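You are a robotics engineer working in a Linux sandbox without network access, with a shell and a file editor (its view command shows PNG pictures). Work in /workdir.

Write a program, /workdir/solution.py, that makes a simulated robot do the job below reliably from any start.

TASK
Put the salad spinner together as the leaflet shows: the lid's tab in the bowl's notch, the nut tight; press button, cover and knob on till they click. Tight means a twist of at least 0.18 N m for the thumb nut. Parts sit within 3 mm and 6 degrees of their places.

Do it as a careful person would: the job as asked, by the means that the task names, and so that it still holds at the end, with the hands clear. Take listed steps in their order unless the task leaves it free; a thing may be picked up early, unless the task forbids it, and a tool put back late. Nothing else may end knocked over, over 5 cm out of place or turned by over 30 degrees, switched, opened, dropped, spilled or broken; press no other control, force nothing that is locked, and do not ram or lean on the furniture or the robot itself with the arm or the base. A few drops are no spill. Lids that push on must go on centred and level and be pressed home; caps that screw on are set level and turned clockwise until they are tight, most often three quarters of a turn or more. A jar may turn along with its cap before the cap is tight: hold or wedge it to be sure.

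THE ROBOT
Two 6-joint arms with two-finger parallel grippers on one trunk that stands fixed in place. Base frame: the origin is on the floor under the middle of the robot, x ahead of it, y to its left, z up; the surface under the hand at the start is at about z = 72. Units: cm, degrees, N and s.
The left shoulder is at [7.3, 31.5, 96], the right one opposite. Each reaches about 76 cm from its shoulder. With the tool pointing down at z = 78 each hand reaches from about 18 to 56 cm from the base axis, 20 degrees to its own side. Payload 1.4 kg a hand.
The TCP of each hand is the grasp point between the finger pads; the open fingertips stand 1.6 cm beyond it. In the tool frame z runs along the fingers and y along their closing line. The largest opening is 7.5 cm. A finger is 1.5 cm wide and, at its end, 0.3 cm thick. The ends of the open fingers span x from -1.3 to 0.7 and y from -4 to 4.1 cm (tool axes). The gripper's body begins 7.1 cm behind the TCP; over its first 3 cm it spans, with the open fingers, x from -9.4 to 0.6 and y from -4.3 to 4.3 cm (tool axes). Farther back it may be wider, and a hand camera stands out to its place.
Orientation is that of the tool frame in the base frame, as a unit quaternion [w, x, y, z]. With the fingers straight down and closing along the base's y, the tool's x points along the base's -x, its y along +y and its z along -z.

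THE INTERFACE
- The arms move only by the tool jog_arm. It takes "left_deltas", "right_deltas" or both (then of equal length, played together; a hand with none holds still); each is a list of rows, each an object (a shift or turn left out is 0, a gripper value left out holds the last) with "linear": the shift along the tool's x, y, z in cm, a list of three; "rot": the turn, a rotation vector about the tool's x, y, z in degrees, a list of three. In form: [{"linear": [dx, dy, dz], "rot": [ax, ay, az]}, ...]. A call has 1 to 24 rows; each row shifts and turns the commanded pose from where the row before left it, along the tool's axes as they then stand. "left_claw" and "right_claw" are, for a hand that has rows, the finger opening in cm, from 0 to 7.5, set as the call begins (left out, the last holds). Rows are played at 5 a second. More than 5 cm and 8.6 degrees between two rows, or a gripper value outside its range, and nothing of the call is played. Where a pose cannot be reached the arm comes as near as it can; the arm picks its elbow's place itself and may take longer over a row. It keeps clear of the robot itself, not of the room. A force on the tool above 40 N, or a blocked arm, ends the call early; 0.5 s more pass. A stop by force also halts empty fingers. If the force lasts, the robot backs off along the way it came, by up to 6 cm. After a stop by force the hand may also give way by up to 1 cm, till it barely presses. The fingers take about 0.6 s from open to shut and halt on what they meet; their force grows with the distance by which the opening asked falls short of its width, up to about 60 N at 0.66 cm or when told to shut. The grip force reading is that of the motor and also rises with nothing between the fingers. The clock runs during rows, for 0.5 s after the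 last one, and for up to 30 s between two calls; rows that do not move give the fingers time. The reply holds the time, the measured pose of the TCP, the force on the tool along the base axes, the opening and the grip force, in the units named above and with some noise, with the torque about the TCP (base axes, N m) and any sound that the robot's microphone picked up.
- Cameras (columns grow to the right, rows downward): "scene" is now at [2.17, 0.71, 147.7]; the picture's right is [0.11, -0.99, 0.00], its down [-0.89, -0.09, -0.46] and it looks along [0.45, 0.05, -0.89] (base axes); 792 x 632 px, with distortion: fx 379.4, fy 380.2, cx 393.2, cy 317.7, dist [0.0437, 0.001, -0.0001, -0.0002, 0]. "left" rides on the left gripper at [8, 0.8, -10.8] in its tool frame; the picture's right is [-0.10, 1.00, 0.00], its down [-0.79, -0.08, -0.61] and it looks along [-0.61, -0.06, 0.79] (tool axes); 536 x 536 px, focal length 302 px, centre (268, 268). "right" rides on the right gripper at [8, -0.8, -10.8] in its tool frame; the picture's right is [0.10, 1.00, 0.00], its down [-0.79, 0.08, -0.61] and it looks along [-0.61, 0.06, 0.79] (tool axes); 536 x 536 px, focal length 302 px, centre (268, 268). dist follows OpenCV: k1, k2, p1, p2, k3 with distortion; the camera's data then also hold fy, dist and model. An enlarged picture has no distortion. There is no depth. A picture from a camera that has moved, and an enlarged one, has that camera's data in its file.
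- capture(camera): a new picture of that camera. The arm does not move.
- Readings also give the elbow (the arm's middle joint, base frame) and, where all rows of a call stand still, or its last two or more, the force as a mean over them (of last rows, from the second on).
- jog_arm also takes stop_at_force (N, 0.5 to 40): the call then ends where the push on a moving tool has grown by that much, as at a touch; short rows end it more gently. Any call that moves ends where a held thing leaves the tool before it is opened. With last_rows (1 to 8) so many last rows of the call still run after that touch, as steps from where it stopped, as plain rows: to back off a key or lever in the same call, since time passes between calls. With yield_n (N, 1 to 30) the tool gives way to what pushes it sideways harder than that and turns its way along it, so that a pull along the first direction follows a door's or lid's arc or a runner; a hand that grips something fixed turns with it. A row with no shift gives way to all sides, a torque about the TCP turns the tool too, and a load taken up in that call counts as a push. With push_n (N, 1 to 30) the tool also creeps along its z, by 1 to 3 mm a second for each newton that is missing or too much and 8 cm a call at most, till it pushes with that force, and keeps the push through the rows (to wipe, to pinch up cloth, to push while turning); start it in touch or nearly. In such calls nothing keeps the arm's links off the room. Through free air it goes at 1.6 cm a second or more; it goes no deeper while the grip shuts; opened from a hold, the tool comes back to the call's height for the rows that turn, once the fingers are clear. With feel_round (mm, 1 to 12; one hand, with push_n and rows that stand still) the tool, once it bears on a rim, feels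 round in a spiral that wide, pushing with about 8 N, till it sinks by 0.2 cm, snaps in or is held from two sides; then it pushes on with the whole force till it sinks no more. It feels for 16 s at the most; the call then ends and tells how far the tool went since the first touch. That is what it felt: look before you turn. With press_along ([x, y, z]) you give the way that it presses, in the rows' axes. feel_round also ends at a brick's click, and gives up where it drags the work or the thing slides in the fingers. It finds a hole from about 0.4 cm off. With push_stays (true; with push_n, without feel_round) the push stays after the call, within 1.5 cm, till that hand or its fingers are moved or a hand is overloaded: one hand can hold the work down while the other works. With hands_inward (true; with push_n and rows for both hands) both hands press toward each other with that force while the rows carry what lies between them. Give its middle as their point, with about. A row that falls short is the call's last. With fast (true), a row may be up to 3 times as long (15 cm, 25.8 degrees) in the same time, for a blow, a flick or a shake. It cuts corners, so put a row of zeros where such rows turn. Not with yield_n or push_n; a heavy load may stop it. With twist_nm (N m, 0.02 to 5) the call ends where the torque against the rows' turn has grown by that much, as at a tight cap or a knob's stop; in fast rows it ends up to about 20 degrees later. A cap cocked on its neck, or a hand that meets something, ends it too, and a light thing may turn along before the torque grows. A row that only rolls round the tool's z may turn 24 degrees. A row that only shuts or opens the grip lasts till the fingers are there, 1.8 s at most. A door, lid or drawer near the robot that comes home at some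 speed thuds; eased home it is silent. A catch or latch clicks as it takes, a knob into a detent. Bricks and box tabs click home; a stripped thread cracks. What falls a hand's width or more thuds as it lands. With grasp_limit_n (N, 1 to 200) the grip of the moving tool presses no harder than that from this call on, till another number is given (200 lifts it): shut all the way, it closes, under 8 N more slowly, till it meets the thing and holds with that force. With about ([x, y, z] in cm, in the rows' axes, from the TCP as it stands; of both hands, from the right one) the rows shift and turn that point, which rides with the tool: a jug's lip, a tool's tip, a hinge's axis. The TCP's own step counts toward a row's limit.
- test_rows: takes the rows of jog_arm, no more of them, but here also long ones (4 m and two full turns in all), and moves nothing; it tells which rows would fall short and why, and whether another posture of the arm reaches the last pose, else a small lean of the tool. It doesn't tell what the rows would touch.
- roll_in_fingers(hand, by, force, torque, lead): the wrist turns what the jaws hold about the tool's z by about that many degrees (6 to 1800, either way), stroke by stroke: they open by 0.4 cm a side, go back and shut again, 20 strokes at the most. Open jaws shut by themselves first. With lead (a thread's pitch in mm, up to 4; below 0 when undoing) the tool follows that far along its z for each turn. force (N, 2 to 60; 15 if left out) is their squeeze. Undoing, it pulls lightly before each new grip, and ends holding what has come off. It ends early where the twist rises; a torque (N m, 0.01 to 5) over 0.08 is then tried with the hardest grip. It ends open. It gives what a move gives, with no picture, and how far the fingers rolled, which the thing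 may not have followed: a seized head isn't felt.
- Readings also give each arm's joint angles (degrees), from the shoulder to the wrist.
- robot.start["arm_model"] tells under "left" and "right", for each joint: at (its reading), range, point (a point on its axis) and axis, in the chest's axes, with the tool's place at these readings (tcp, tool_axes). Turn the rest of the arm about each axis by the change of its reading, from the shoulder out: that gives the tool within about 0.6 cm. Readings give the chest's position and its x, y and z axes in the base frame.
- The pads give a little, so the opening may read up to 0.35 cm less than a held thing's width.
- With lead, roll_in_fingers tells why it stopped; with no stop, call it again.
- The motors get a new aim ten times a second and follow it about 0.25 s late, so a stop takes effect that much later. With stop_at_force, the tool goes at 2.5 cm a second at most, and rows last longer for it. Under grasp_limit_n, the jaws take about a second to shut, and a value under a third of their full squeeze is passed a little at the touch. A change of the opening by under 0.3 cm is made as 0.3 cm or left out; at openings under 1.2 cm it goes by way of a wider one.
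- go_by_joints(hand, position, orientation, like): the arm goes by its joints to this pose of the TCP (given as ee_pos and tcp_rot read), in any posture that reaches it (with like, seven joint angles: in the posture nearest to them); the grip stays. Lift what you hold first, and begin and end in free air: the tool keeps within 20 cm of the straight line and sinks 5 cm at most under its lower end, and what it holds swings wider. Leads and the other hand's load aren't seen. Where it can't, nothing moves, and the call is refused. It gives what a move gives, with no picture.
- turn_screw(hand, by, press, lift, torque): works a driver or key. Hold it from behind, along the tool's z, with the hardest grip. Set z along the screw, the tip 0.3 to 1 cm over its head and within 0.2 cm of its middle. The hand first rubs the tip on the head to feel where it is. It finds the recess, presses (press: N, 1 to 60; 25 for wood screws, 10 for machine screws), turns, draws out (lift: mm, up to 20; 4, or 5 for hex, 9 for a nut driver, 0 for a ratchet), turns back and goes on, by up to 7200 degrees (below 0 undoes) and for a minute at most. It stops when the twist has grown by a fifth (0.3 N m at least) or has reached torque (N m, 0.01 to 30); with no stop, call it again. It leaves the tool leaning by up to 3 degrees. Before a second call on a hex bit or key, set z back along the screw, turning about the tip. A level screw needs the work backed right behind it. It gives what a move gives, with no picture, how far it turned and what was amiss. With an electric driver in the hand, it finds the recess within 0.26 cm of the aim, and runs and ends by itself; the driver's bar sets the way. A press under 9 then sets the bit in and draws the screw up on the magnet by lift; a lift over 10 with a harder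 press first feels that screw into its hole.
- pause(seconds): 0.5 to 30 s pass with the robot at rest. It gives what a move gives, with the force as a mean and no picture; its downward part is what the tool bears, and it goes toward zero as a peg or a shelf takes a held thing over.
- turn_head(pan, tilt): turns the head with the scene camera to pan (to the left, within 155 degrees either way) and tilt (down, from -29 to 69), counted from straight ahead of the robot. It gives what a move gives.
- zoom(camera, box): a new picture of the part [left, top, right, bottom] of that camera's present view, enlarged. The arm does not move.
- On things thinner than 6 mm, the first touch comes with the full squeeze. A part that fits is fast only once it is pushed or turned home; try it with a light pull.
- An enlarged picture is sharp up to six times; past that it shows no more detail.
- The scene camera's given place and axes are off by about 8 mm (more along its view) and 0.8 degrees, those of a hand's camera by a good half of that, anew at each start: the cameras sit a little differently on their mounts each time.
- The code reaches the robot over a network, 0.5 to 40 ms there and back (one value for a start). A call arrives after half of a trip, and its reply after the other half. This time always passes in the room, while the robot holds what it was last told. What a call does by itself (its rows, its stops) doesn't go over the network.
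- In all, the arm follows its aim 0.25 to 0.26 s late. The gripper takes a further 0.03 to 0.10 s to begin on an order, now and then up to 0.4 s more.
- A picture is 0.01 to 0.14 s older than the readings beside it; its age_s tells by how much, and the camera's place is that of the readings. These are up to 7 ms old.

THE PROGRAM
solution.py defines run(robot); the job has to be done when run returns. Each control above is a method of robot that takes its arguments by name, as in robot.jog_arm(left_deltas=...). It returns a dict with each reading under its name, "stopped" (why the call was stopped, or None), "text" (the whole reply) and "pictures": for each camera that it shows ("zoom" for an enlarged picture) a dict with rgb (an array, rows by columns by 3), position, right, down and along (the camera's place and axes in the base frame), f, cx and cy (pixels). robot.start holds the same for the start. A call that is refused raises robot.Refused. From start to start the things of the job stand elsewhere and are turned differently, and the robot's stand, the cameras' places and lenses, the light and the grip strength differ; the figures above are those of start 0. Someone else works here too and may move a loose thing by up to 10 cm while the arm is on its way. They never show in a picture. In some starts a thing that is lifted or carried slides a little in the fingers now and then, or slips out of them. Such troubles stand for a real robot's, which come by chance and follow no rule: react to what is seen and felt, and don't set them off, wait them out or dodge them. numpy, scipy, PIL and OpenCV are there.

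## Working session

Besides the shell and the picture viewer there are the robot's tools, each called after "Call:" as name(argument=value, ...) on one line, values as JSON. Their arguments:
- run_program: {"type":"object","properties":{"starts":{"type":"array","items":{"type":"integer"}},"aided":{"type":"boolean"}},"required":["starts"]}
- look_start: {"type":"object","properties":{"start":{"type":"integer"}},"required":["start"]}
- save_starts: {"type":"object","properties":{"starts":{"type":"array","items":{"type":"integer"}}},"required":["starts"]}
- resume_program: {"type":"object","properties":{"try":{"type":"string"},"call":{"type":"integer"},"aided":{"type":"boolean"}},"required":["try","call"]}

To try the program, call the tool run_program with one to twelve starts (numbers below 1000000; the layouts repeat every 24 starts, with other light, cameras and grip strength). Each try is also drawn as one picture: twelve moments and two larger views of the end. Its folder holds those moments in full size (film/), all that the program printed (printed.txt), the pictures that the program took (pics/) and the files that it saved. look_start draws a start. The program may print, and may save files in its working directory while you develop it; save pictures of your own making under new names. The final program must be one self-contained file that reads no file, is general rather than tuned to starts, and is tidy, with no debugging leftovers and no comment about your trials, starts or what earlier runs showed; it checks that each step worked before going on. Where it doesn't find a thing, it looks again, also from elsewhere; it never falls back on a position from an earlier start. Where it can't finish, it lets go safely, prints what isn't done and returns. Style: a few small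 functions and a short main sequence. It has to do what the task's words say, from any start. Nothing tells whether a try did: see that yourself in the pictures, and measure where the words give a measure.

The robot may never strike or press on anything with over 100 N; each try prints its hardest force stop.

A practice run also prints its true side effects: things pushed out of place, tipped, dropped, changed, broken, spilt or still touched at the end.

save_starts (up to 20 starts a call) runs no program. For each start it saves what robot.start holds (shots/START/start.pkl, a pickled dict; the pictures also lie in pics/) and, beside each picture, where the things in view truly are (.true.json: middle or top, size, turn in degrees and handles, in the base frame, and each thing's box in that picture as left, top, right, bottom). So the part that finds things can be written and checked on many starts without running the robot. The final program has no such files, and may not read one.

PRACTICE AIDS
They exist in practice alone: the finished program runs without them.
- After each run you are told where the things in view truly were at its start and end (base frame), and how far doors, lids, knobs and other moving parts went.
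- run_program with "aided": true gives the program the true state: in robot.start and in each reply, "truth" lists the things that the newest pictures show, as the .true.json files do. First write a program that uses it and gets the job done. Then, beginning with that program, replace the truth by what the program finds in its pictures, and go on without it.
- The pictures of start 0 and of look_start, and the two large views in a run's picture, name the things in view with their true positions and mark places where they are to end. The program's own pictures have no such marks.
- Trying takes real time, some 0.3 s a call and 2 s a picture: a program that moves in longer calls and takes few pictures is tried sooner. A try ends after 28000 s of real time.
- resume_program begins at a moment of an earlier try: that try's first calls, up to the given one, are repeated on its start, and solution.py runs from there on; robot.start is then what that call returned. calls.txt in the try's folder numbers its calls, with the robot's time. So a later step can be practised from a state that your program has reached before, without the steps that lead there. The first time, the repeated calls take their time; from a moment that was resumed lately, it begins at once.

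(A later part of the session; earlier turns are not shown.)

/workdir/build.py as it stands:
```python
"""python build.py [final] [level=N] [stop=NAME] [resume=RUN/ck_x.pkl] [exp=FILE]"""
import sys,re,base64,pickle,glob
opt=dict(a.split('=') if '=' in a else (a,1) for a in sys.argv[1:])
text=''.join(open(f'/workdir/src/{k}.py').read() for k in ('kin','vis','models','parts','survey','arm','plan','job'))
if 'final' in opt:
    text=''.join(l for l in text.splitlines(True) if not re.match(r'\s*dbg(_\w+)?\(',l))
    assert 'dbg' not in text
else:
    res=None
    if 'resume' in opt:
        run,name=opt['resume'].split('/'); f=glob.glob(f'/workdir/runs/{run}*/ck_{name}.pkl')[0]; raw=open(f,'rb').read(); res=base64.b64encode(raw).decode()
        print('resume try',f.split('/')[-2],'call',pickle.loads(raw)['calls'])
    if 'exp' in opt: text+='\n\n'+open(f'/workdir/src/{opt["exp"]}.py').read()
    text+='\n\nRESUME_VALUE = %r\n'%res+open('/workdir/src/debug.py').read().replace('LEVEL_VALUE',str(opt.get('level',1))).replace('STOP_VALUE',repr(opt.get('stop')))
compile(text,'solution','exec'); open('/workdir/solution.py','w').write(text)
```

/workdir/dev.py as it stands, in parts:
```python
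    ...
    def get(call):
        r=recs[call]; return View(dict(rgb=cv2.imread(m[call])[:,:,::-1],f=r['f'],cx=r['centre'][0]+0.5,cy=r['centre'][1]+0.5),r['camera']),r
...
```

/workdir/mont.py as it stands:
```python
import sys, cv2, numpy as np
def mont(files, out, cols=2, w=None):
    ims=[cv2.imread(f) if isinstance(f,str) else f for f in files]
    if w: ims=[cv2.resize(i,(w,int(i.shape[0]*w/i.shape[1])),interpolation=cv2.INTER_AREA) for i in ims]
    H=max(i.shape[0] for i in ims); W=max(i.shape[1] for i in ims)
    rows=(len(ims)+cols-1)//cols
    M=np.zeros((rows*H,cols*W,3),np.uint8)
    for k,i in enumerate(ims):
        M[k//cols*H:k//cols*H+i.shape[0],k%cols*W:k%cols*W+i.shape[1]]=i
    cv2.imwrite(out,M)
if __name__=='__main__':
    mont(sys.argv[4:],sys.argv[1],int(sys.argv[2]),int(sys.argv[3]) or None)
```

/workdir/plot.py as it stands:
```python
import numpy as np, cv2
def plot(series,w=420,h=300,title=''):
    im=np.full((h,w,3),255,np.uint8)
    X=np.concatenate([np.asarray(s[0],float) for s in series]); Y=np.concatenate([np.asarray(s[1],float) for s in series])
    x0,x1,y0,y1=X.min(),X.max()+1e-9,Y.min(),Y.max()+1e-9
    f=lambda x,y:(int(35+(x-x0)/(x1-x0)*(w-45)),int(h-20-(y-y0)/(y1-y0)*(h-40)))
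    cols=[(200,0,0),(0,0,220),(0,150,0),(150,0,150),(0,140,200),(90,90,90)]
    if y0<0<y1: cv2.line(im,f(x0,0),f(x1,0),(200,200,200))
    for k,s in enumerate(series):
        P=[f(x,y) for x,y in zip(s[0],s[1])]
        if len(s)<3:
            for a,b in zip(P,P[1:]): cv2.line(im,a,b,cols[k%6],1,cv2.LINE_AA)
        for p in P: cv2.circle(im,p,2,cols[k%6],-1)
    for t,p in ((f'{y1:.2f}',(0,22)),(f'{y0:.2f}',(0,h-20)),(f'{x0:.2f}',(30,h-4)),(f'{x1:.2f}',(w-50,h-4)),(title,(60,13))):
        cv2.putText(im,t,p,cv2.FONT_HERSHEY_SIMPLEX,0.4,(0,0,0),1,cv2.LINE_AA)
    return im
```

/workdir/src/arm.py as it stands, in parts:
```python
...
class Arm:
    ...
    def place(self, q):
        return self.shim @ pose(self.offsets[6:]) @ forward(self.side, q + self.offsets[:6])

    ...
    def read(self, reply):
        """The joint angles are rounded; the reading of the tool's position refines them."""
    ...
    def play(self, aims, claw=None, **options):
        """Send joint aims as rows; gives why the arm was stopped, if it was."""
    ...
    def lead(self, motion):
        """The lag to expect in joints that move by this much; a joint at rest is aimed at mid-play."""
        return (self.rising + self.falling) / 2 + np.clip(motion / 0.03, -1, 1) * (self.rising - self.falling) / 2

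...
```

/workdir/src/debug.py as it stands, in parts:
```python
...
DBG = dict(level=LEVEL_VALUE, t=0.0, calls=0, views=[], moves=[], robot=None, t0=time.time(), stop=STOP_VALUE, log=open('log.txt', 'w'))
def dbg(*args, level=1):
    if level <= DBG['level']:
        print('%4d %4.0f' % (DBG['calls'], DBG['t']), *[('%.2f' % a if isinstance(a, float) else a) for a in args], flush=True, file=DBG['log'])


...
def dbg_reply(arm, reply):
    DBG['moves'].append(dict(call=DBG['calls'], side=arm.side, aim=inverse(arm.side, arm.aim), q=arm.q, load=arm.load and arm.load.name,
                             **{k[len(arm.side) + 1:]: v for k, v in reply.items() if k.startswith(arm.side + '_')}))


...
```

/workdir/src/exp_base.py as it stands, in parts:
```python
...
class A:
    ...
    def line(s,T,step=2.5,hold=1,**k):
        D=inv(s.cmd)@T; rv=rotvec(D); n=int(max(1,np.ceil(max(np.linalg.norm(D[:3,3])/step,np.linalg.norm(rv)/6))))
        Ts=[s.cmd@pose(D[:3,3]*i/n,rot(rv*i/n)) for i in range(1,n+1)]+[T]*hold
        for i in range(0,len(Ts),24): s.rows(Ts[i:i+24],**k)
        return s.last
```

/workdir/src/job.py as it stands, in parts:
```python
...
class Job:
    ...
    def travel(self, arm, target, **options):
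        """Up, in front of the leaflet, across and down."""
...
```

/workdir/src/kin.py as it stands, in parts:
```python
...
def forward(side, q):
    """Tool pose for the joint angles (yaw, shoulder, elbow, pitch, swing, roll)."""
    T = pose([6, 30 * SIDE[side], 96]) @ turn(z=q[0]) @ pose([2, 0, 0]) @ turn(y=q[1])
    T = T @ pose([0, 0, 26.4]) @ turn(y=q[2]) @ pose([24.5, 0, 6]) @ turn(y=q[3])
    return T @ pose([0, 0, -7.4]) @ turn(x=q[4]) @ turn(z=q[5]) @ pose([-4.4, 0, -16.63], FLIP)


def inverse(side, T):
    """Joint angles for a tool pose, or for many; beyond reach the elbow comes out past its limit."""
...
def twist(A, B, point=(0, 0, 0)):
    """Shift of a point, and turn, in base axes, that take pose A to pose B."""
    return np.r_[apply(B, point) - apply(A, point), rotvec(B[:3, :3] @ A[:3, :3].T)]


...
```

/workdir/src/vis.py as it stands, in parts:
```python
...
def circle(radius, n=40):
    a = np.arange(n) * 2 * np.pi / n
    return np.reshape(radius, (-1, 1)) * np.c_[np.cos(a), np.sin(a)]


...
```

```bash
cd /workdir && python - <<'E'
from dev import *
import re
L=[l for l in open('runs/023_start1/log.txt')]
out=[]
for l in L[88:]:
    a=re.findall(r'\[([^\]]*)\]',l)
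    if len(a)<3: print('\n'+l.strip()); continue
    f=lambda s:np.array([float(x) for x in s.replace(',',' ').split()])
    print(l.split()[2],'%.1f %.1f %.1f'%tuple(f(a[1])[1:4]),end=' | ')
E
```

```text
136  177 dir [0, 1, 0, 0, 0, 0]
0 -0.9 0.1 -0.1 | 1 0.1 0.1 -0.1 | 2 1.0 0.1 -0.1 | 3 1.0 0.1 -0.1 | 4 1.2 0.1 -0.1 | 5 1.3 0.1 -0.1 | 4 0.3 0.1 -0.2 | 3 -0.6 0.1 -0.1 | 2 -1.6 0.1 -0.1 | 1 -1.9 0.1 -0.1 | 0 -2.4 0.1 -0.1 | -1 -2.3 0.1 -0.1 | -2 -2.0 0.1 -0.1 | -3 -2.3 0.1 -0.1 | -4 -2.3 0.1 -0.1 | -5 -2.0 0.1 -0.0 | -4 -1.0 0.1 -0.0 | -3 -0.1 0.1 -0.0 | -2 0.8 0.1 -0.1 | -1 1.3 0.1 -0.1 | 0 1.2 0.1 -0.1 | 
157  205 dir [0, 0, 1, 0, 0, 0]
0 1.1 0.1 -0.1 | 1 1.1 1.1 -0.1 | 2 1.0 1.3 -0.1 | 3 1.0 0.9 -0.1 | 4 1.0 0.8 -0.1 | 5 1.0 0.9 -0.1 | 4 0.8 -0.0 -0.1 | 3 0.8 -0.4 -0.1 | 2 0.8 -0.4 -0.1 | 1 0.8 -0.3 -0.1 | 0 0.7 -0.2 -0.1 | -1 0.7 -0.5 -0.1 | -2 0.7 0.4 -0.1 | -3 0.7 -0.6 -0.1 | -4 0.6 0.0 -0.1 | -5 0.7 -0.8 -0.1 | -4 0.7 0.1 -0.1 | -3 0.7 0.4 -0.1 | -2 0.6 1.4 -0.1 | -1 0.6 0.7 -0.1 | 0 0.6 1.2 -0.1 | 
178  233 dir [0, 0, 0, 1, 0, 0]
0 0.6 1.2 -0.1 | 1 0.6 1.0 0.8 | 2 0.6 0.9 0.9 | 3 0.6 0.9 0.9 | 4 0.6 0.9 0.8 | 5 0.6 0.8 1.0 | 4 0.6 0.9 -0.1 | 3 0.6 0.8 -1.0 | 2 0.5 0.8 -1.4 | 1 0.5 0.8 -1.1 | 0 0.5 0.8 -1.8 | -1 0.5 0.8 -1.4 | -2 0.5 0.8 -1.3 | -3 0.5 0.8 -1.2 | -4 0.5 0.8 -1.0 | -5 0.5 0.8 -1.6 | -4 0.5 0.7 -0.5 | -3 0.5 0.6 0.4 | -2 0.5 0.6 0.7 | -1 0.5 0.5 1.3 | 0 0.5 0.5 0.9 | 
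199  261 dir [0, 0.5, -1, 0.87, 0, 0]
0 0.5 0.5 0.9 | 1 0.9 -0.4 0.9 | 2 1.4 -1.1 0.9 | 3 1.1 -0.7 0.7 | 4 1.3 -0.8 0.8 | 5 1.1 -0.5 0.6 | 4 0.6 0.5 -0.3 | 3 0.2 1.3 -1.1 | 2 -0.3 1.4 -1.6 | 1 -0.8 2.2 -2.2 | 0 -1.2 1.1 -1.3 | -1 -1.7 2.1 -2.0 | -2 -2.1 1.5 -1.5 | -3 -1.9 0.8 -1.1 | -4 -2.3 1.8 -1.9 | -5 -2.0 1.0 -1.3 | -4 -1.5 0.0 -0.5 | -3 -1.0 -0.9 0.4 | -2 -0.6 -0.8 0.8 | -1 -0.1 -0.8 0.5 | 0 0.4 -1.3 1.2 | 
```

```bash
cd /workdir && cat > an9.py <<'E'
from dev import *
m=pickle.load(open('runs/023_start1/moves.pkl','rb'))
rows=[]
for r in m:
    if r.get('mean force') is None: continue
    q=r['q']; T=forward('left',q)
    J=np.array([twist(T,forward('left',q+0.1*e))*10 for e in np.eye(6)]).T
    J[:3]*=np.degrees(0.01)
    tau=J.T@np.r_[r['mean force'],r['moment']]
    rows.append(np.r_[r['aim']-q,tau,q])
A=np.array(rows); print(A.shape)
ims=[]
for j in (1,2,3):
    K=np.radians([80,80,80,10,10,10])[j]
    im=np.full((300,1500,3),255,np.uint8)
    for s,c in ((A[:,j],(255,0,0)),(A[:,6+j]/K,(0,0,255))):
        p=np.c_[np.arange(len(s))*1500/len(s),150-s*45].astype(np.int32); cv2.polylines(im,[p],False,c,1,cv2.LINE_AA)
    cv2.line(im,(0,150),(1500,150),(0,0,0))
    for k in range(0,170,21): cv2.line(im,(int(k*1500/len(s)),0),(int(k*1500/len(s)),300),(200,200,200))
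    ims.append(im)
cv2.imwrite('v/a.png',np.vstack(ims))
E
python an9.py
```

```text
(168, 18)
```

View /workdir/v/a.png

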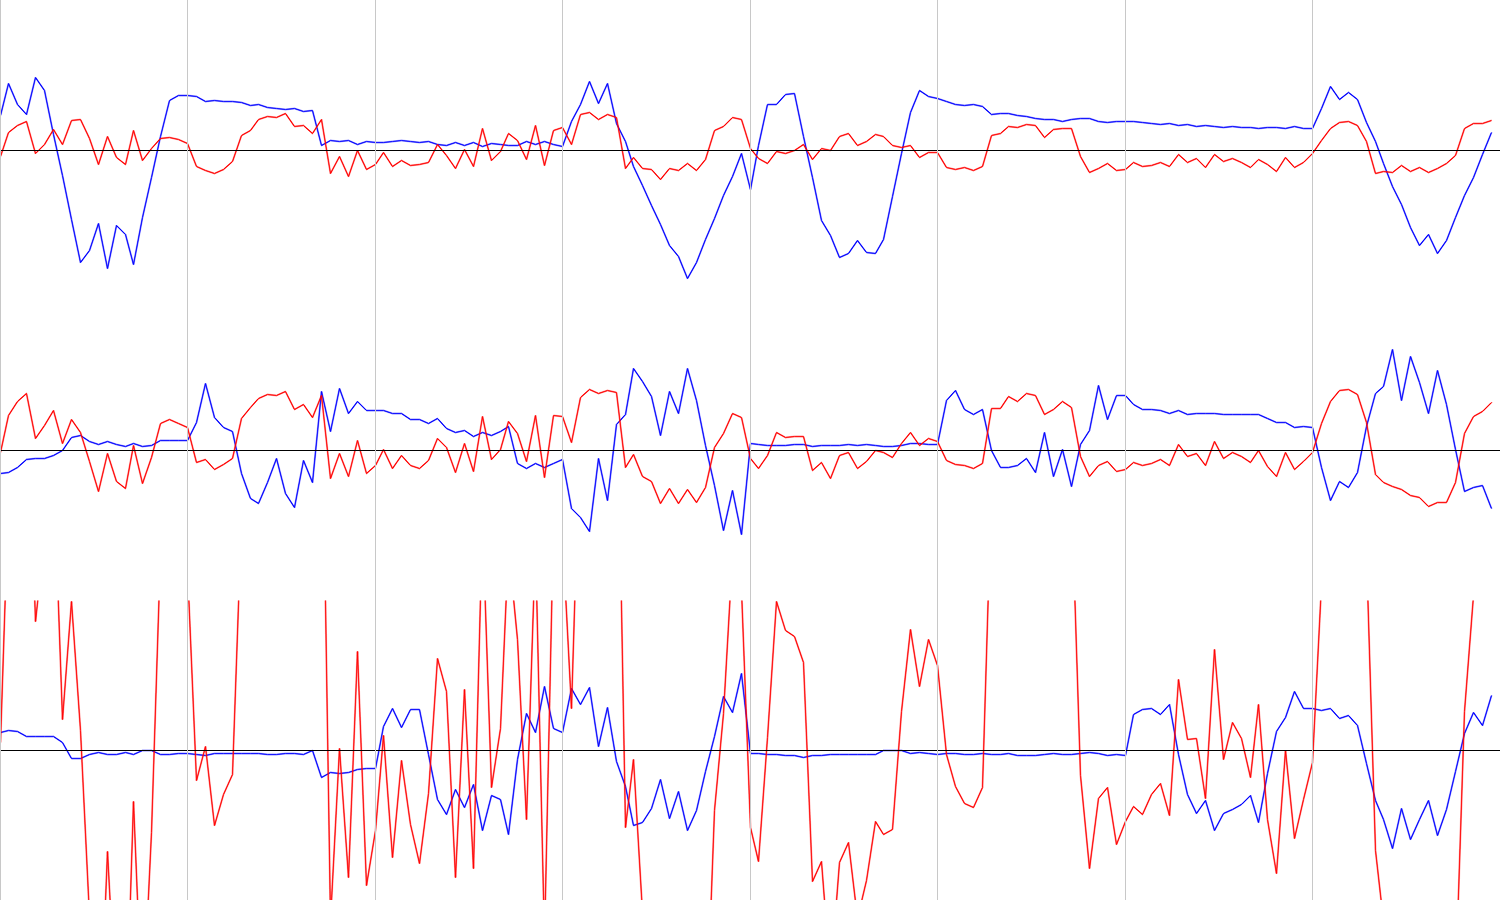

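```bash
cd /workdir && cat >> an9.py <<'E'
ims=[]
for sl in (slice(0,84),slice(84,168)):
    B=A[sl]; y=-B[:,8]/np.radians(80); X=np.c_[B[:,1:4],np.ones(len(B))]
    c=np.linalg.lstsq(X,y,rcond=None)[0]; print(c,'res',np.std(y-X@c),np.std(y))
    ok=np.abs(y)<1.0; c=np.linalg.lstsq(X[ok],y[ok],rcond=None)[0]; print(c,'res',np.std((y-X@c)[ok]))
    im=np.full((500,700,3),255,np.uint8)
    for k,(a,b) in enumerate(zip(X@c,y)): cv2.circle(im,(int(350+a*100),int(250-b*100)),3,[(255,0,0),(0,160,0),(0,0,255),(0,0,0)][k//21],-1)
    ims.append(im)
cv2.imwrite('v/a.png',np.hstack(ims))
E
python an9.py
```

```text
(168, 18)
[-0.28  0.48  0.17 -0.2 ] res 0.4843583829214923 0.7005888491433433
[-0.17  0.46  0.18 -0.11] res 0.4078509671188856
[-0.25  0.73  0.12 -0.24] res 0.31049857568126427 0.639819911391706
[-0.19  0.62  0.09 -0.16] res 0.26891139370397377
```

View /workdir/v/a.png

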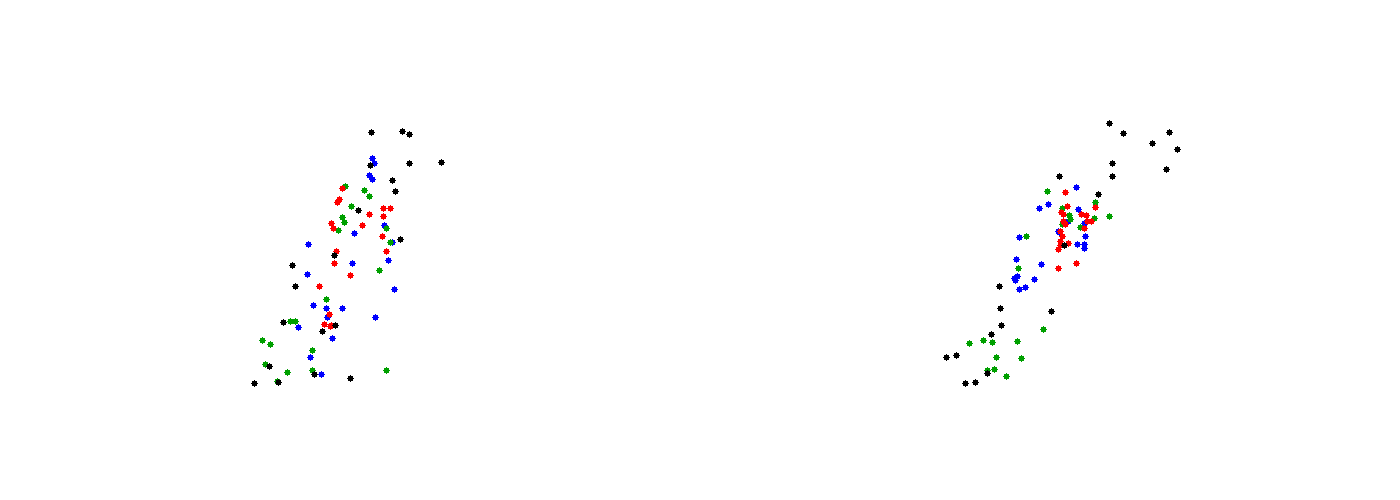

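```bash
cd /workdir && cat > src/exp_put.py <<'E'
def experiment(job):
    arm = job.arms[0]
    q0 = np.array([-22, 50, -43, -30, -40, -61.])
    job.travel(arm, arm.place(q0))
    e = np.eye(6)
    for mode in ('plain', 'plain', 'wiggle', 'joints'):
        dbg('mode', mode)
        arm.play([q0 + 5 * e[2]] * 4)
        for k in np.arange(3, -6.1, -0.25):
            aim = q0 + k * e[2]
            if mode == 'plain':
                arm.play([aim] * 2)
            elif mode == 'wiggle':
                arm.play([aim + s * 0.35 * e[0] for s in (1, -1, 1, -1, 0)])
            else:
                T = forward('left', aim)
                x, y, z, w = Rotation.from_matrix(T[:3, :3]).as_quat()
                r = arm.read(job.robot.go_by_joints(hand='left', position=T[:3, 3].tolist(), orientation=[w, x, y, z]))
                arm.aim = T
                dbg_reply(arm, r)
            dbg(k, arm.q - q0, 'lag', aim - arm.q, DBG['moves'][-1]['ft_force'])
E
python build.py resume=013/survey exp=exp_put
```

```text
resume try 013_start1 call 49
```

Call:
resume_program(try="013_start1", call=49)

```text
start 1: the program ran to its end; ended at 221 s after 154 calls; force stops 0; side effects: none; picture: runs/024_start1/film.png
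truly, at the start (base frame, cm): spinner basket middle [55.0, -19.8, 76.5], turned -90.0 degrees; drive plate middle [61.4, -40.7, 75.2], turned 12.0 degrees; spinner lid middle [56.0, 27.3, 76.0], turned -91.0 degrees; bearing bush middle [40.0, 21.3, 73.5], turned 5.0 degrees; small gear middle [39.4, 28.9, 73.6], turned 3.0 degrees; large gear middle [37.4, 36.5, 74.6], turned 102.0 degrees; crank arm middle [38.7, -26.1, 74.1], turned 97.0 degrees; brake button middle [40.1, 47.1, 74.0], turned 83.0 degrees; gear cover middle [35.4, -2.0, 73.6], turned -58.0 degrees; thumb nut middle [36.6, -39.2, 73.5], turned 119.0 degrees; left drying board middle [51.8, 32.4, 72.4], turned -91.0 degrees; spinner bowl middle [55.0, 3.0, 76.9], turned -90.0 degrees; right drying board middle [50.6, -29.8, 72.4], turned -90.0 degrees
truly, at the end (base frame, cm): spinner basket middle [55.0, -19.8, 76.5], turned -90.0 degrees; drive plate middle [61.4, -40.7, 75.2], turned 12.0 degrees; spinner lid middle [56.0, 27.3, 76.0], turned -91.0 degrees; bearing bush middle [40.0, 21.3, 73.5], turned 5.0 degrees; small gear middle [39.4, 28.9, 73.6], turned 3.0 degrees; large gear middle [37.4, 36.5, 74.6], turned 102.0 degrees; crank arm middle [38.7, -26.1, 74.1], turned 97.0 degrees; brake button middle [40.1, 47.1, 74.0], turned 83.0 degrees; gear cover middle [35.4, -2.0, 73.6], turned -58.0 degrees; thumb nut middle [36.6, -39.2, 73.5], turned 119.0 degrees; crank knob middle [63.5, 40.7, 74.0], turned 8.0 degrees; spinner bowl middle [55.0, 3.0, 76.9], turned -90.0 degrees; salad spinner leaflet middle [84.4, 7.7, 85.3], turned -91.0 degrees; left drying board middle [51.8, 32.4, 72.4], turned -91.0 degrees; right drying board middle [50.6, -29.8, 72.4], turned -90.0 degrees
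real time 56 s, cpu 3 s, calls 203
```

```bash
cd /workdir && cat > an10.py <<'E'
import re,sys,glob,numpy as np
for l in open(glob.glob(f'runs/{sys.argv[1]}*/log.txt')[0]):
    a=re.findall(r'\[([^\]]*)\]',l)
    if len(a)<3 or 'REPLY' in l: print('\n'+l.strip()[:200]); continue
    f=lambda s:np.array([float(x) for x in s.replace(',',' ').split()])
    print('%.1f %.1f %.1f'%tuple(f(a[1])[1:4]),end=' | ')
E
python an10.py 024; tail -3 runs/024*/log.txt
```

```text
51   62 mode plain
1.1 -1.6 0.6 | 1.1 -0.8 0.5 | 1.0 -0.4 0.4 | 1.0 -0.6 0.4 | 0.9 -0.4 0.2 | 0.7 0.1 0.1 | 0.7 0.0 0.0 | 0.8 -0.3 0.1 | 0.7 -0.1 0.0 | 0.7 -0.1 0.0 | 0.7 -0.4 0.1 | 0.7 -0.2 0.0 | 0.7 -0.6 0.1 | 0.7 -0.8 0.1 | 0.7 -0.8 0.1 | 0.7 -1.0 0.1 | 0.7 -0.8 0.1 | 0.6 -0.8 0.1 | 0.6 -0.9 0.1 | 0.6 -0.7 0.1 | 0.6 -0.9 0.1 | 0.7 -1.1 0.1 | 0.6 -1.2 0.1 | 0.6 -1.3 0.1 | 0.6 -0.8 0.1 | 0.6 -0.8 0.1 | 0.6 -1.0 0.1 | 0.6 -1.2 0.1 | 0.6 -1.5 0.1 | 0.6 -1.7 0.1 | 0.6 -1.1 0.1 | 0.6 -1.2 0.1 | 0.6 -1.0 0.1 | 0.6 -1.2 0.1 | 0.5 -0.9 0.1 | 0.6 -0.8 0.2 | 0.5 -0.9 0.1 | 
89   98 mode plain
0.6 -1.2 0.1 | 0.6 -0.3 0.1 | 0.5 0.0 0.0 | 0.5 -0.2 0.0 | 0.5 -0.5 0.1 | 0.5 -0.6 0.0 | 0.5 -0.8 0.1 | 0.5 -1.0 0.1 | 0.5 -1.0 0.1 | 0.5 -1.2 0.1 | 0.5 -1.2 0.1 | 0.5 -0.7 0.1 | 0.5 -0.7 0.1 | 0.5 -1.0 0.1 | 0.5 -1.2 0.1 | 0.5 -0.7 0.1 | 0.5 -0.5 0.1 | 0.5 -0.5 0.1 | 0.5 -0.7 0.1 | 0.5 -1.0 0.2 | 0.5 -1.2 0.2 | 0.5 -1.2 0.2 | 0.5 -1.1 0.2 | 0.5 -1.0 0.2 | 0.5 -1.1 0.2 | 0.5 -1.4 0.2 | 0.5 -1.5 0.2 | 0.4 -1.4 0.2 | 0.4 -1.6 0.2 | 0.4 -1.0 0.1 | 0.4 -1.3 0.2 | 0.4 -1.6 0.2 | 0.4 -0.6 0.2 | 0.4 -0.6 0.1 | 0.4 -0.9 0.2 | 0.5 -1.2 0.2 | 0.5 -1.5 0.3 | 
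127  134 mode wiggle
0.5 -1.4 0.6 | 0.4 -1.6 0.6 | 0.4 -1.5 0.6 | 0.4 -1.4 0.6 | 0.4 -1.5 0.6 | 0.4 -1.4 0.6 | 0.4 -1.6 0.6 | 0.4 -1.8 0.6 | 0.4 -1.8 0.6 | 0.4 -0.9 0.6 | 0.4 -0.8 0.6 | 0.4 -0.7 0.6 | 0.4 -0.9 0.6 | 0.4 -1.2 0.6 | 0.4 -1.4 0.6 | 0.4 -1.3 0.6 | 0.4 -1.2 0.6 | 0.4 -1.4 0.6 | 0.4 -1.6 0.6 | 0.4 -1.9 0.7 | 0.4 -1.7 0.6 | 0.4 -1.6 0.7 | 0.4 -1.8 0.7 | 0.4 -1.6 0.7 | 0.4 -1.8 0.7 | 0.4 -1.6 0.7 | 0.4 -1.4 0.7 | 0.4 -1.6 0.7 | 0.4 -1.8 0.8 | 0.4 -1.4 0.8 | 0.3 -0.9 0.8 | 0.3 -0.8 0.8 | 0.3 -1.0 0.8 | 0.3 -1.2 0.8 | 0.3 -1.4 0.8 | 0.3 -0.4 0.8 | 0.3 -0.7 0.8 | 
165  193 mode joints
0.4 -1.8 0.7 | 0.3 -1.2 0.7 | 0.3 -1.2 0.7 | 0.3 -1.3 0.7 | 0.3 -0.6 0.6 | 0.3 -0.8 0.6 | 0.4 -1.1 0.6 | 0.3 -1.3 0.6 | 0.3 -0.4 0.5 | 0.3 -0.7 0.5 | 0.3 -0.7 0.4 | 0.3 -0.9 0.4 | 0.3 -1.0 0.4 | 0.3 -1.2 0.4 | 0.3 -1.4 0.4 | 0.3 -1.6 0.4 | 0.3 -0.5 0.4 | 0.3 -0.8 0.4 | 0.3 -1.0 0.4 | 0.3 -1.2 0.4 | 0.3 -1.0 0.4 | 0.3 -0.2 0.2 | 0.3 -0.4 0.2 | 0.3 -0.7 0.2 | 0.3 -0.9 0.2 | 0.3 -1.2 0.2 | 0.3 -1.4 0.2 | 0.3 -0.3 0.2 | 0.2 -0.4 0.2 | 0.3 -0.7 0.2 | 0.3 -0.9 0.2 | 0.2 -0.8 0.2 | 0.3 -0.4 0.1 | 0.2 -0.6 0.1 | 0.2 -0.9 0.1 | 0.2 0.7 -0.2 | 0.2 0.3 -0.1 |  201  220 -5.50 [-0.13 -0.23 -4.63 -0.12  0.29  0.3 ] lag [ 0.13  0.23 -0.87  0.12 -0.29 -0.3 ] [-4.5, 1.0, -1.9]
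 202  221 -5.75 [-0.13 -0.17 -6.4   0.18  0.3   0.3 ] lag [ 0.13  0.17  0.65 -0.18 -0.3  -0.3 ] [-5.9, 2.3, -1.6]
 203  222 -6.00 [-0.13 -0.25 -6.28  0.09  0.3   0.3 ] lag [ 0.13  0.25  0.28 -0.09 -0.3  -0.3 ] [2.5, -0.5, 1.0]
```

```bash
cd /workdir && cat > src/exp_put.py <<'E'
def experiment(job):
    arm = job.arms[0]
    q0 = np.array([-22, 52, -43, -30, -40, -61.])
    e = np.eye(6)
    arm.rising, arm.falling = np.array([.5, 1.2, .8, .8, .6, .6]), np.array([-.5, -2.2, -.8, -1.3, -.6, -.6])
    for mode in ('fast', 'slow', 'wiggle', 'slowwiggle', 'keep'):
        r, f = arm.rising.copy(), arm.falling.copy()
        job.travel(arm, arm.place(q0))
        arm.rising, arm.falling = r, f
        rng = np.random.default_rng(1)
        dbg('mode', mode)
        errs = []
        for k in range(20):
            motion = rng.uniform(0.3, 1.0, 6) * rng.choice([-1, 0, 1], 6) * [0, 1, 0, 1, 1, 1]
            before, start = arm.q, inverse('left', arm.aim)
            aim = before + motion + arm.lead(motion)
            if mode == 'keep':
                aim = np.where(motion == 0, start, aim)
                aim[2] = before[2]
            n = 8 if 'slow' in mode else 1
            aims = [start + (aim - start) * (i + 1) / n for i in range(n)]
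            if 'wiggle' in mode:
                aims += [aim + s * 0.35 * e[0] for s in (1, -1, 1, -1)]
            arm.play(aims + [aim])
            errs.append(arm.q - before - motion)
            dbg(k, motion, 'err', errs[-1], 'lag', aim - arm.q)
        print(mode, np.sqrt(np.mean(np.square(errs), 0)), np.abs(errs).max(0))
E
python build.py resume=013/survey exp=exp_put
```

```text
resume try 013_start1 call 49
```

Call:
resume_program(try="013_start1", call=49)

```text
start 1: the program ran to its end; ended at 249 s after 106 calls; force stops 0; side effects: none; picture: runs/025_start1/film.png
truly, at the start (base frame, cm): spinner basket middle [55.0, -19.8, 76.5], turned -90.0 degrees; drive plate middle [61.4, -40.7, 75.2], turned 12.0 degrees; spinner lid middle [56.0, 27.3, 76.0], turned -91.0 degrees; bearing bush middle [40.0, 21.3, 73.5], turned 5.0 degrees; small gear middle [39.4, 28.9, 73.6], turned 3.0 degrees; large gear middle [37.4, 36.5, 74.6], turned 102.0 degrees; crank arm middle [38.7, -26.1, 74.1], turned 97.0 degrees; brake button middle [40.1, 47.1, 74.0], turned 83.0 degrees; gear cover middle [35.4, -2.0, 73.6], turned -58.0 degrees; thumb nut middle [36.6, -39.2, 73.5], turned 119.0 degrees; left drying board middle [51.8, 32.4, 72.4], turned -91.0 degrees; spinner bowl middle [55.0, 3.0, 76.9], turned -90.0 degrees; right drying board middle [50.6, -29.8, 72.4], turned -90.0 degrees
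truly, at the end (base frame, cm): spinner basket middle [55.0, -19.8, 76.5], turned -90.0 degrees; drive plate middle [61.4, -40.7, 75.2], turned 12.0 degrees; spinner lid middle [56.0, 27.3, 76.0], turned -91.0 degrees; bearing bush middle [40.0, 21.3, 73.5], turned 5.0 degrees; small gear middle [39.4, 28.9, 73.6], turned 3.0 degrees; large gear middle [37.4, 36.5, 74.6], turned 102.0 degrees; crank arm middle [38.7, -26.1, 74.1], turned 97.0 degrees; brake button middle [40.1, 47.1, 74.0], turned 83.0 degrees; gear cover middle [35.4, -2.0, 73.6], turned -58.0 degrees; thumb nut middle [36.6, -39.2, 73.5], turned 119.0 degrees; crank knob middle [63.5, 40.7, 74.0], turned 8.0 degrees; spinner bowl middle [55.0, 3.0, 76.9], turned -90.0 degrees; salad spinner leaflet middle [84.4, 7.7, 85.3], turned -91.0 degrees; left drying board middle [51.8, 32.4, 72.4], turned -91.0 degrees; right drying board middle [50.6, -29.8, 72.4], turned -90.0 degrees
fast [0.07 0.39 0.39 0.35 0.32 0.14] [0.22 0.99 1.11 0.74 0.53 0.36]
slow [0.05 0.28 0.26 0.36 0.34 0.18] [0.13 0.62 0.69 1.09 0.7  0.4 ]
wiggle [0.03 0.23 0.3  0.41 0.29 0.21] [0.06 0.52 0.69 0.89 0.46 0.45]
slowwiggle [0.05 0.39 0.88 0.69 0.3  0.38] [0.13 0.99 2.4  2.04 0.46 0.64]
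keep [0.02 0.42 0.38 0.53 0.35 0.4 ] [0.05 0.93 0.94 1.29 0.51 0.7 ]
real time 57 s, cpu 3 s, calls 155
```

```bash
cd /workdir && cat runs/025*/printed.txt; head -22 runs/025*/log.txt | cut -c10-170
```

```text
fast [0.07 0.39 0.39 0.35 0.32 0.14] [0.22 0.99 1.11 0.74 0.53 0.36]
slow [0.05 0.28 0.26 0.36 0.34 0.18] [0.13 0.62 0.69 1.09 0.7  0.4 ]
wiggle [0.03 0.23 0.3  0.41 0.29 0.21] [0.06 0.52 0.69 0.89 0.46 0.45]
slowwiggle [0.05 0.39 0.88 0.69 0.3  0.38] [0.13 0.99 2.4  2.04 0.46 0.64]
keep [0.02 0.42 0.38 0.53 0.35 0.4 ] [0.05 0.93 0.94 1.29 0.51 0.7 ]
real time 57 s, cpu 3 s, calls 155
 mode fast
 0 [-0.    0.97 -0.    0.    0.    0.  ] err [-0.03 -0.79  1.11 -0.48 -0.01  0.1 ] lag [ 0.03  1.99 -1.11  0.23  0.01 -0.1 ]
 1 [-0.    0.    0.   -0.53  0.    0.  ] err [ 0.03 -0.08  0.03 -0.54  0.01  0.  ] lag [-0.03 -0.42 -0.03 -0.76 -0.01 -0.  ]
 2 [ 0.    0.48 -0.    0.5  -0.64  0.  ] err [-0.05 -0.2  -0.09 -0.27  0.52  0.01] lag [ 0.05  1.4   0.09  1.07 -1.12 -0.01]
 3 [0.   0.41 0.   0.   0.38 0.74] err [ 0.05  0.07 -0.04  0.06 -0.27 -0.24] lag [-0.05  1.13  0.04 -0.31  0.87  0.84]
 4 [-0.    0.    0.   -0.34  0.    0.9 ] err [ 0.02 -0.07 -0.2   0.02 -0.09 -0.1 ] lag [-0.02 -0.43  0.2  -1.32  0.09  0.7 ]
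 5 [ 0.    0.66  0.   -0.4   0.    0.78] err [ 0.03 -0.3  -0.02 -0.7   0.   -0.08] lag [-0.03  1.5   0.02 -0.6  -0.    0.68]
 6 [ 0.   -0.36  0.   -0.9   0.91  0.  ] err [ 0.22  0.19 -0.96  0.74 -0.53  0.01] lag [-0.22 -2.39  0.96 -2.04  1.13 -0.01]
 7 [ 0.    0.88  0.   -0.45 -0.75  0.  ] err [-0.01  0.99 -0.81  0.45  0.44  0.  ] lag [ 0.01  0.21  0.81 -1.75 -1.04 -0.  ]
 8 [ 0.    0.6   0.    0.32 -0.77  0.  ] err [-0.02  0.37 -0.1   0.14  0.41 -0.01] lag [ 0.02  0.83  0.1   0.66 -1.01  0.01]
 9 [ 0.   -0.84 -0.    0.    0.34 -0.88] err [-0.01  0.6  -0.3   0.12 -0.25  0.28] lag [ 0.01 -2.8   0.3  -0.37  0.85 -0.88]
 10 [ 0.   -0.43  0.    0.    0.48  0.  ] err [ 0.02  0.41 -0.01 -0.   -0.48 -0.  ] lag [-0.02 -2.61  0.01 -0.25  1.08  0.  ]
 11 [-0.    0.    0.    0.    0.74 -0.87] err [-0.12  0.11 -0.08  0.02 -0.17  0.17] lag [ 0.12 -0.61  0.08 -0.27  0.77 -0.77]
 12 [-0.    0.47  0.   -0.35 -0.48  0.  ] err [ 0.01 -0.34 -0.01 -0.28  0.32 -0.01] lag [-0.01  1.54  0.01 -1.02 -0.92  0.01]
 13 [ 0.  0. -0.  0.  0.  0.] err [-0.1  -0.17  0.09 -0.07  0.06  0.01] lag [ 0.1  -0.33 -0.09 -0.18 -0.06 -0.01]
 14 [-0.    0.44  0.    0.52 -0.52  0.7 ] err [-0.01 -0.28  0.33 -0.32  0.35 -0.01] lag [ 0.01  1.48 -0.33  1.12 -0.95  0.61]
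 15 [-0.    0.    0.   -0.78 -0.65 -0.35] err [-0.03 -0.06 -0.01  0.21  0.53  0.36] lag [ 0.03 -0.44  0.01 -1.51 -1.13 -0.96]
 16 [-0.    0.85  0.    0.    0.67 -0.4 ] err [-0.02 -0.45 -0.12  0.07 -0.47 -0.1 ] lag [ 0.02  1.65  0.12 -0.32  1.07 -0.5 ]
 17 [-0.    0.39  0.    0.    0.57  0.46] err [-0.02 -0.05 -0.06  0.02 -0.07 -0.06] lag [ 0.02  1.25  0.06 -0.27  0.67  0.66]
 18 [ 0.   -0.79 -0.    0.52  0.58  0.96] err [ 0.08  0.39 -0.11  0.47 -0.08 -0.16] lag [-0.08 -2.59  0.11  0.33  0.68  0.76]
 19 [-0.    0.    0.    0.57  0.65 -0.31] err [ 0.02  0.02 -0.01 -0.29 -0.14  0.21] lag [-0.02 -0.52  0.01  1.09  0.74 -0.81]
 mode slow
```

```bash
cd /workdir && sed -n 64,84p runs/025*/log.txt | cut -c10-170; python - <<'E'
from dev import *
m=pickle.load(open('runs/022_start1/moves.pkl','rb'))
for r in m:
    if 396<=r['call']<=414: print(r['call'],'aim',r['aim'],'q',r['q'],r['ft_force'],r['joint angles'])
E
```

```text
 mode slowwiggle
 0 [-0.    0.97 -0.    0.    0.    0.  ] err [ 0.13  0.41 -0.12  0.08  0.11 -0.1 ] lag [-0.13  0.79  0.12 -0.33 -0.11  0.1 ]
 1 [-0.    0.    0.   -0.53  0.    0.  ] err [ 0.13 -0.02 -0.6   0.05 -0.02 -0.09] lag [-0.13 -0.48  0.6  -1.35  0.02  0.09]
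 2 [ 0.    0.48 -0.    0.5  -0.64  0.  ] err [ 0.01  0.39 -0.08  0.68  0.45 -0.01] lag [-0.01  0.81  0.08  0.12 -1.05  0.01]
 3 [0.   0.41 0.   0.   0.38 0.74] err [ 0.02  0.37 -0.3   0.01 -0.38 -0.33] lag [-0.02  0.83  0.3  -0.26  0.98  0.93]
 4 [-0.    0.    0.   -0.34  0.    0.9 ] err [ 0.01 -0.07 -0.66 -0.03  0.   -0.39] lag [-0.01 -0.43  0.66 -1.27 -0.    0.99]
 5 [ 0.    0.66  0.   -0.4   0.    0.78] err [ 0.01  0.33 -0.42  0.09  0.   -0.48] lag [-0.01  0.87  0.42 -1.39 -0.    1.08]
 6 [ 0.   -0.36  0.   -0.9   0.91  0.  ] err [ 0.02  0.15 -0.42 -0.21 -0.44 -0.1 ] lag [-0.02 -2.35  0.42 -1.09  1.04  0.1 ]
 7 [ 0.    0.88  0.   -0.45 -0.75  0.  ] err [-0.03  0.11 -0.07 -0.31  0.26  0.01] lag [ 0.03  1.09  0.07 -0.99 -0.86 -0.01]
 8 [ 0.    0.6   0.    0.32 -0.77  0.  ] err [ 0.04  0.27 -0.13  0.86  0.45 -0.1 ] lag [-0.04  0.93  0.13 -0.06 -1.05  0.1 ]
 9 [ 0.   -0.84 -0.    0.    0.34 -0.88] err [ 0.03 -0.25 -0.19  0.2  -0.23 -0.62] lag [-0.03 -1.95  0.19 -0.45  0.83  0.02]
 10 [ 0.   -0.43  0.    0.    0.48  0.  ] err [ 0.02  0.41 -0.51  0.2  -0.18 -0.1 ] lag [-0.02 -2.61  0.51 -0.45  0.78  0.1 ]
 11 [-0.    0.    0.    0.    0.74 -0.87] err [ 0.04  0.12 -0.8   0.29 -0.33 -0.64] lag [-0.04 -0.62  0.8  -0.54  0.93  0.04]
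 12 [-0.    0.47  0.   -0.35 -0.48  0.  ] err [ 0.01  0.56 -0.67  0.27  0.16  0.  ] lag [-0.01  0.64  0.67 -1.57 -0.76 -0.  ]
 13 [ 0.  0. -0.  0.  0.  0.] err [ 0.01 -0.04 -0.85  0.16  0.1  -0.21] lag [-0.01 -0.46  0.85 -0.41 -0.1   0.21]
 14 [-0.    0.44  0.    0.52 -0.52  0.7 ] err [ 0.01  0.57 -0.77  1.11  0.12 -0.4 ] lag [-0.01  0.63  0.77 -0.31 -0.72  1.  ]
 15 [-0.    0.    0.   -0.78 -0.65 -0.35] err [ 0.02  0.02 -1.    0.27  0.16 -0.55] lag [-0.02 -0.52  1.   -1.57 -0.76 -0.05]
 16 [-0.    0.85  0.    0.    0.67 -0.4 ] err [ 0.05  0.36 -0.58 -0.18 -0.46 -0.59] lag [-0.05  0.84  0.58 -0.07  1.06 -0.01]
 17 [-0.    0.39  0.    0.    0.57  0.46] err [ 0.01  0.99 -1.6   0.62 -0.3  -0.46] lag [-0.01  0.21  1.6  -0.87  0.9   1.06]
 18 [ 0.   -0.79 -0.    0.52  0.58  0.96] err [ 0.05  0.49 -1.31  1.37 -0.46 -0.56] lag [-0.05 -2.69  1.31 -0.57  1.06  1.16]
 19 [-0.    0.    0.    0.57  0.65 -0.31] err [-0.01  0.28 -2.4   2.04 -0.46 -0.49] lag [ 0.01 -0.78  2.4  -1.24  1.06 -0.11]
396 aim [-21.95  67.07 -71.97 -16.58 -40.74 -61.96] q [-21.88  67.68 -73.8  -14.18 -39.8  -61.6 ] [-1.3, 1.0, 0.9] [21.9, 67.7, 0.0, 16.2, 75.8, 50.2, -61.6]
398 aim [-21.69  70.21 -71.35 -14.77 -41.72 -62.86] q [-21.8   68.89 -70.51 -14.31 -40.3  -62.3 ] [0.2, -0.2, 0.0] [21.8, 68.9, 0.0, 19.5, 75.7, 49.7, -62.3]
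399 aim [-21.61  67.02 -70.83 -17.99 -43.39 -63.83] q [-21.7   68.62 -70.09 -17.2  -42.1  -63.4 ] [0.5, 0.0, -0.6] [21.7, 68.6, 0.0, 19.9, 72.8, 47.9, -63.4]
401 aim [-21.5   70.54 -70.56 -16.24 -42.45 -63.35] q [-21.71  69.9  -71.42 -15.93 -42.2  -63.41] [-2.6, 1.0, -0.7] [21.7, 69.9, 0.0, 18.6, 74.1, 47.8, -63.4]
403 aim [-21.51  72.24 -71.89 -16.17 -42.56 -64.93] q [-21.71  70.84 -72.18 -15.5  -42.2  -64.2 ] [-0.7, 1.3, 1.6] [21.7, 70.8, 0.0, 17.8, 74.5, 47.8, -64.2]
404 aim [-21.52  73.66 -71.9  -17.15 -42.55 -65.46] q [-21.7   72.87 -72.31 -16.08 -42.2  -65.  ] [0.1, 0.3, 0.4] [21.7, 72.9, 0.0, 17.7, 73.9, 47.8, -65.0]
406 aim [-21.5   71.07 -71.53 -16.55 -41.52 -63.17] q [-21.66  72.53 -72.19 -16.41 -42.18 -64.2 ] [-0.8, -0.5, -0.8] [21.7, 72.5, 0.0, 17.8, 73.6, 47.8, -64.2]
408 aim [-21.46  74.41 -72.2  -17.57 -42.45 -64.04] q [-21.69  73.93 -73.4  -16.22 -42.19 -64.2 ] [0.3, -0.9, 0.8] [21.7, 73.9, 0.0, 16.6, 73.8, 47.8, -64.2]
410 aim [-21.5   72.29 -71.42 -15.25 -42.46 -65.42] q [-21.66  73.77 -73.2  -14.88 -42.2  -65.1 ] [0.3, -0.9, 0.3] [21.7, 73.8, 0.0, 16.8, 75.1, 47.8, -65.1]
412 aim [-21.47  73.55 -70.72 -16.68 -42.46 -62.93] q [-21.65  73.75 -73.43 -14.92 -42.19 -63.9 ] [-0.6, 0.3, 0.2] [21.7, 73.8, 0.0, 16.6, 75.1, 47.8, -63.9]
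414 aim [-21.46  75.08 -70.32 -17.08 -42.46 -62.48] q [-21.46  73.71 -71.32 -17.35 -44.49 -63.51] [0.2, 1.0, 5.1] [21.5, 73.7, 0.0, 18.7, 72.7, 45.5, -63.5]
```

```bash
cd /workdir && python - <<'E'
import re,numpy as np,glob
np.set_printoptions(precision=1,suppress=True,linewidth=200)
R=[]
for l in open(glob.glob('runs/025*/log.txt')[0]):
    a=re.findall(r'\[([^\]]*)\]',l)
    if len(a)<3: R.append((l.split()[-1],[])); continue
    R[-1][1].append([[float(x) for x in s.split()] for s in a])
for n,r in R:
    r=np.array(r); print(n)
    for j in (1,3,4,5):
        m=r[:,0,j]; print('  j',j,'+',r[m>0,2,j],'-',r[m<0,2,j])
    print('  elbow',r[:,2,2])
E
grep -n "round" runs/025*/calls.txt | head -3; head -c 600 runs/025*/calls.txt
```

```text
fast
  j 1 + [2.  1.4 1.1 1.5 0.2 0.8 1.5 1.5 1.6 1.2] - [-2.4 -2.8 -2.6 -2.6]
  j 3 + [1.1 0.7 1.1 0.3 1.1] - [-0.8 -1.3 -0.6 -2.  -1.8 -1.  -1.5]
  j 4 + [0.9 1.1 0.8 1.1 0.8 1.1 0.7 0.7 0.7] - [-1.1 -1.  -1.  -0.9 -0.9 -1.1]
  j 5 + [0.8 0.7 0.7 0.6 0.7 0.8] - [-0.9 -0.8 -1.  -0.5 -0.8]
  elbow [-1.1 -0.   0.1  0.   0.2  0.   1.   0.8  0.1  0.3  0.   0.1  0.  -0.1 -0.3  0.   0.1  0.1  0.1  0. ]
slow
  j 1 + [1.6 1.2 1.4 1.4 1.3 0.6 0.8 1.5 1.1 1.3] - [-2.3 -2.8 -1.8 -2.3]
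  j 3 + [ 0.7 -0.3  0.5  0.5  0.4] - [-0.6 -1.4 -0.7 -1.3 -0.9 -1.2 -1. ]
  j 4 + [1.  1.3 0.9 0.9 1.1 1.1 0.7 1.  0.8] - [-1.1 -0.8 -1.1 -0.8 -1.  -1. ]
  j 5 + [0.9 1.  0.8 0.7 0.9 0.8] - [-0.5 -0.9 -0.5 -0.5 -0.3]
  elbow [-0.6  0.3  0.1 -0.1  0.1 -0.   0.4  0.   0.7  0.2  0.   0.   0.1  0.1  0.3 -0.   0.1  0.1  0.4 -0.1]
wiggle
  j 1 + [1.3 0.8 0.7 0.7 1.2 0.9 1.1 0.9 1.5 1.2] - [-2.2 -2.  -2.3 -2.2]
  j 3 + [ 0.   0.2  0.3 -0.1  0.6] - [-1.2 -0.6 -1.2 -0.9 -0.6 -1.3 -1.2]
  j 4 + [0.9 1.  0.8 0.9 0.9 1.1 0.9 1.  1.1] - [-0.9 -0.9 -1.  -0.8 -0.9 -0.8]
  j 5 + [0.7 0.5 0.8 0.7 0.9 1. ] - [-0.7 -0.3 -0.1 -0.2 -0.3]
  elbow [ 0.1  0.   0.3  0.6 -0.   0.2 -0.1  0.1  0.1 -0.1  0.   0.3  0.1  0.3  0.3  0.7 -0.6  0.1  0.5  0. ]
slowwiggle
  j 1 + [0.8 0.8 0.8 0.9 1.1 0.9 0.6 0.6 0.8 0.2] - [-2.4 -1.9 -2.6 -2.7]
  j 3 + [ 0.1 -0.1 -0.3 -0.6 -1.2] - [-1.4 -1.3 -1.4 -1.1 -1.  -1.6 -1.6]
  j 4 + [1.  1.  0.8 0.8 0.9 1.1 0.9 1.1 1.1] - [-1.1 -0.9 -1.1 -0.8 -0.7 -0.8]
  j 5 + [0.9 1.  1.1 1.  1.1 1.2] - [ 0.   0.  -0.1 -0.  -0.1]
  elbow [0.1 0.6 0.1 0.3 0.7 0.4 0.4 0.1 0.1 0.2 0.5 0.8 0.7 0.8 0.8 1.  0.6 1.6 1.3 2.4]
keep
  j 1 + [0.9 1.4 1.3 1.2 1.9 1.1 1.  1.4 0.3 0.8] - [-2.3 -2.9 -2.6 -2.8]
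  j 3 + [ 0.4  0.4  0.7 -0.5 -0.1] - [-1.3 -1.6 -1.6 -1.9 -1.2 -1.7 -2.3]
  j 4 + [1.  1.1 0.9 1.1 1.1 1.1 0.9 1.1 1.1] - [-0.9 -1.  -0.9 -1.  -0.8 -0.9]
  j 5 + [1.2 1.3 1.3 1.2 1.  1.1] - [-0.1 -0.4 -0.4 -0.1 -0.1]
  elbow [ 0.2 -0.   0.   0.   0.1  0.  -0.1  0.   0.   0.5  0.2  0.4  0.1  0.   0.   0.9  0.9  0.5  0.5  0.1]
1 5.0 s jog_arm
2 7.5 s jog_arm
3 8.6 s turn_head
4 8.7 s capture
5 8.7 s zoom
6 8.8 s zoom
7 9.4 s zoom
8 9.5 s zoom
9 10.4 s zoom
10 10.5 s zoom
11 11.7 s zoom
12 12.2 s zoom
13 12.7 s zoom
14 12.8 s zoom
15 14.0 s zoom
16 14.1 s zoom
17 15.2 s zoom
18 16.2 s zoom
19 16.4 s zoom
20 17.7 s zoom
21 17.8 s zoom
22 18.5 s zoom
23 18.7 s zoom
24 19.3 s zoom
25 19.4 s zoom
26 20.1 s zoom
27 20.2 s zoom
28 21.3 s zoom
29 21.4 s zoom
30 26.7 s jog_arm
31 26.7 s zoom
32 26.8 s zoom
33 29.4 s jog_arm
34 29.4 s zoom
35 29.5 s zoom
36 31.8 s jog_arm
37 31.8 s zoom
38 31.9 s zoom
39 37.4 s jog_arm
40 42.
```

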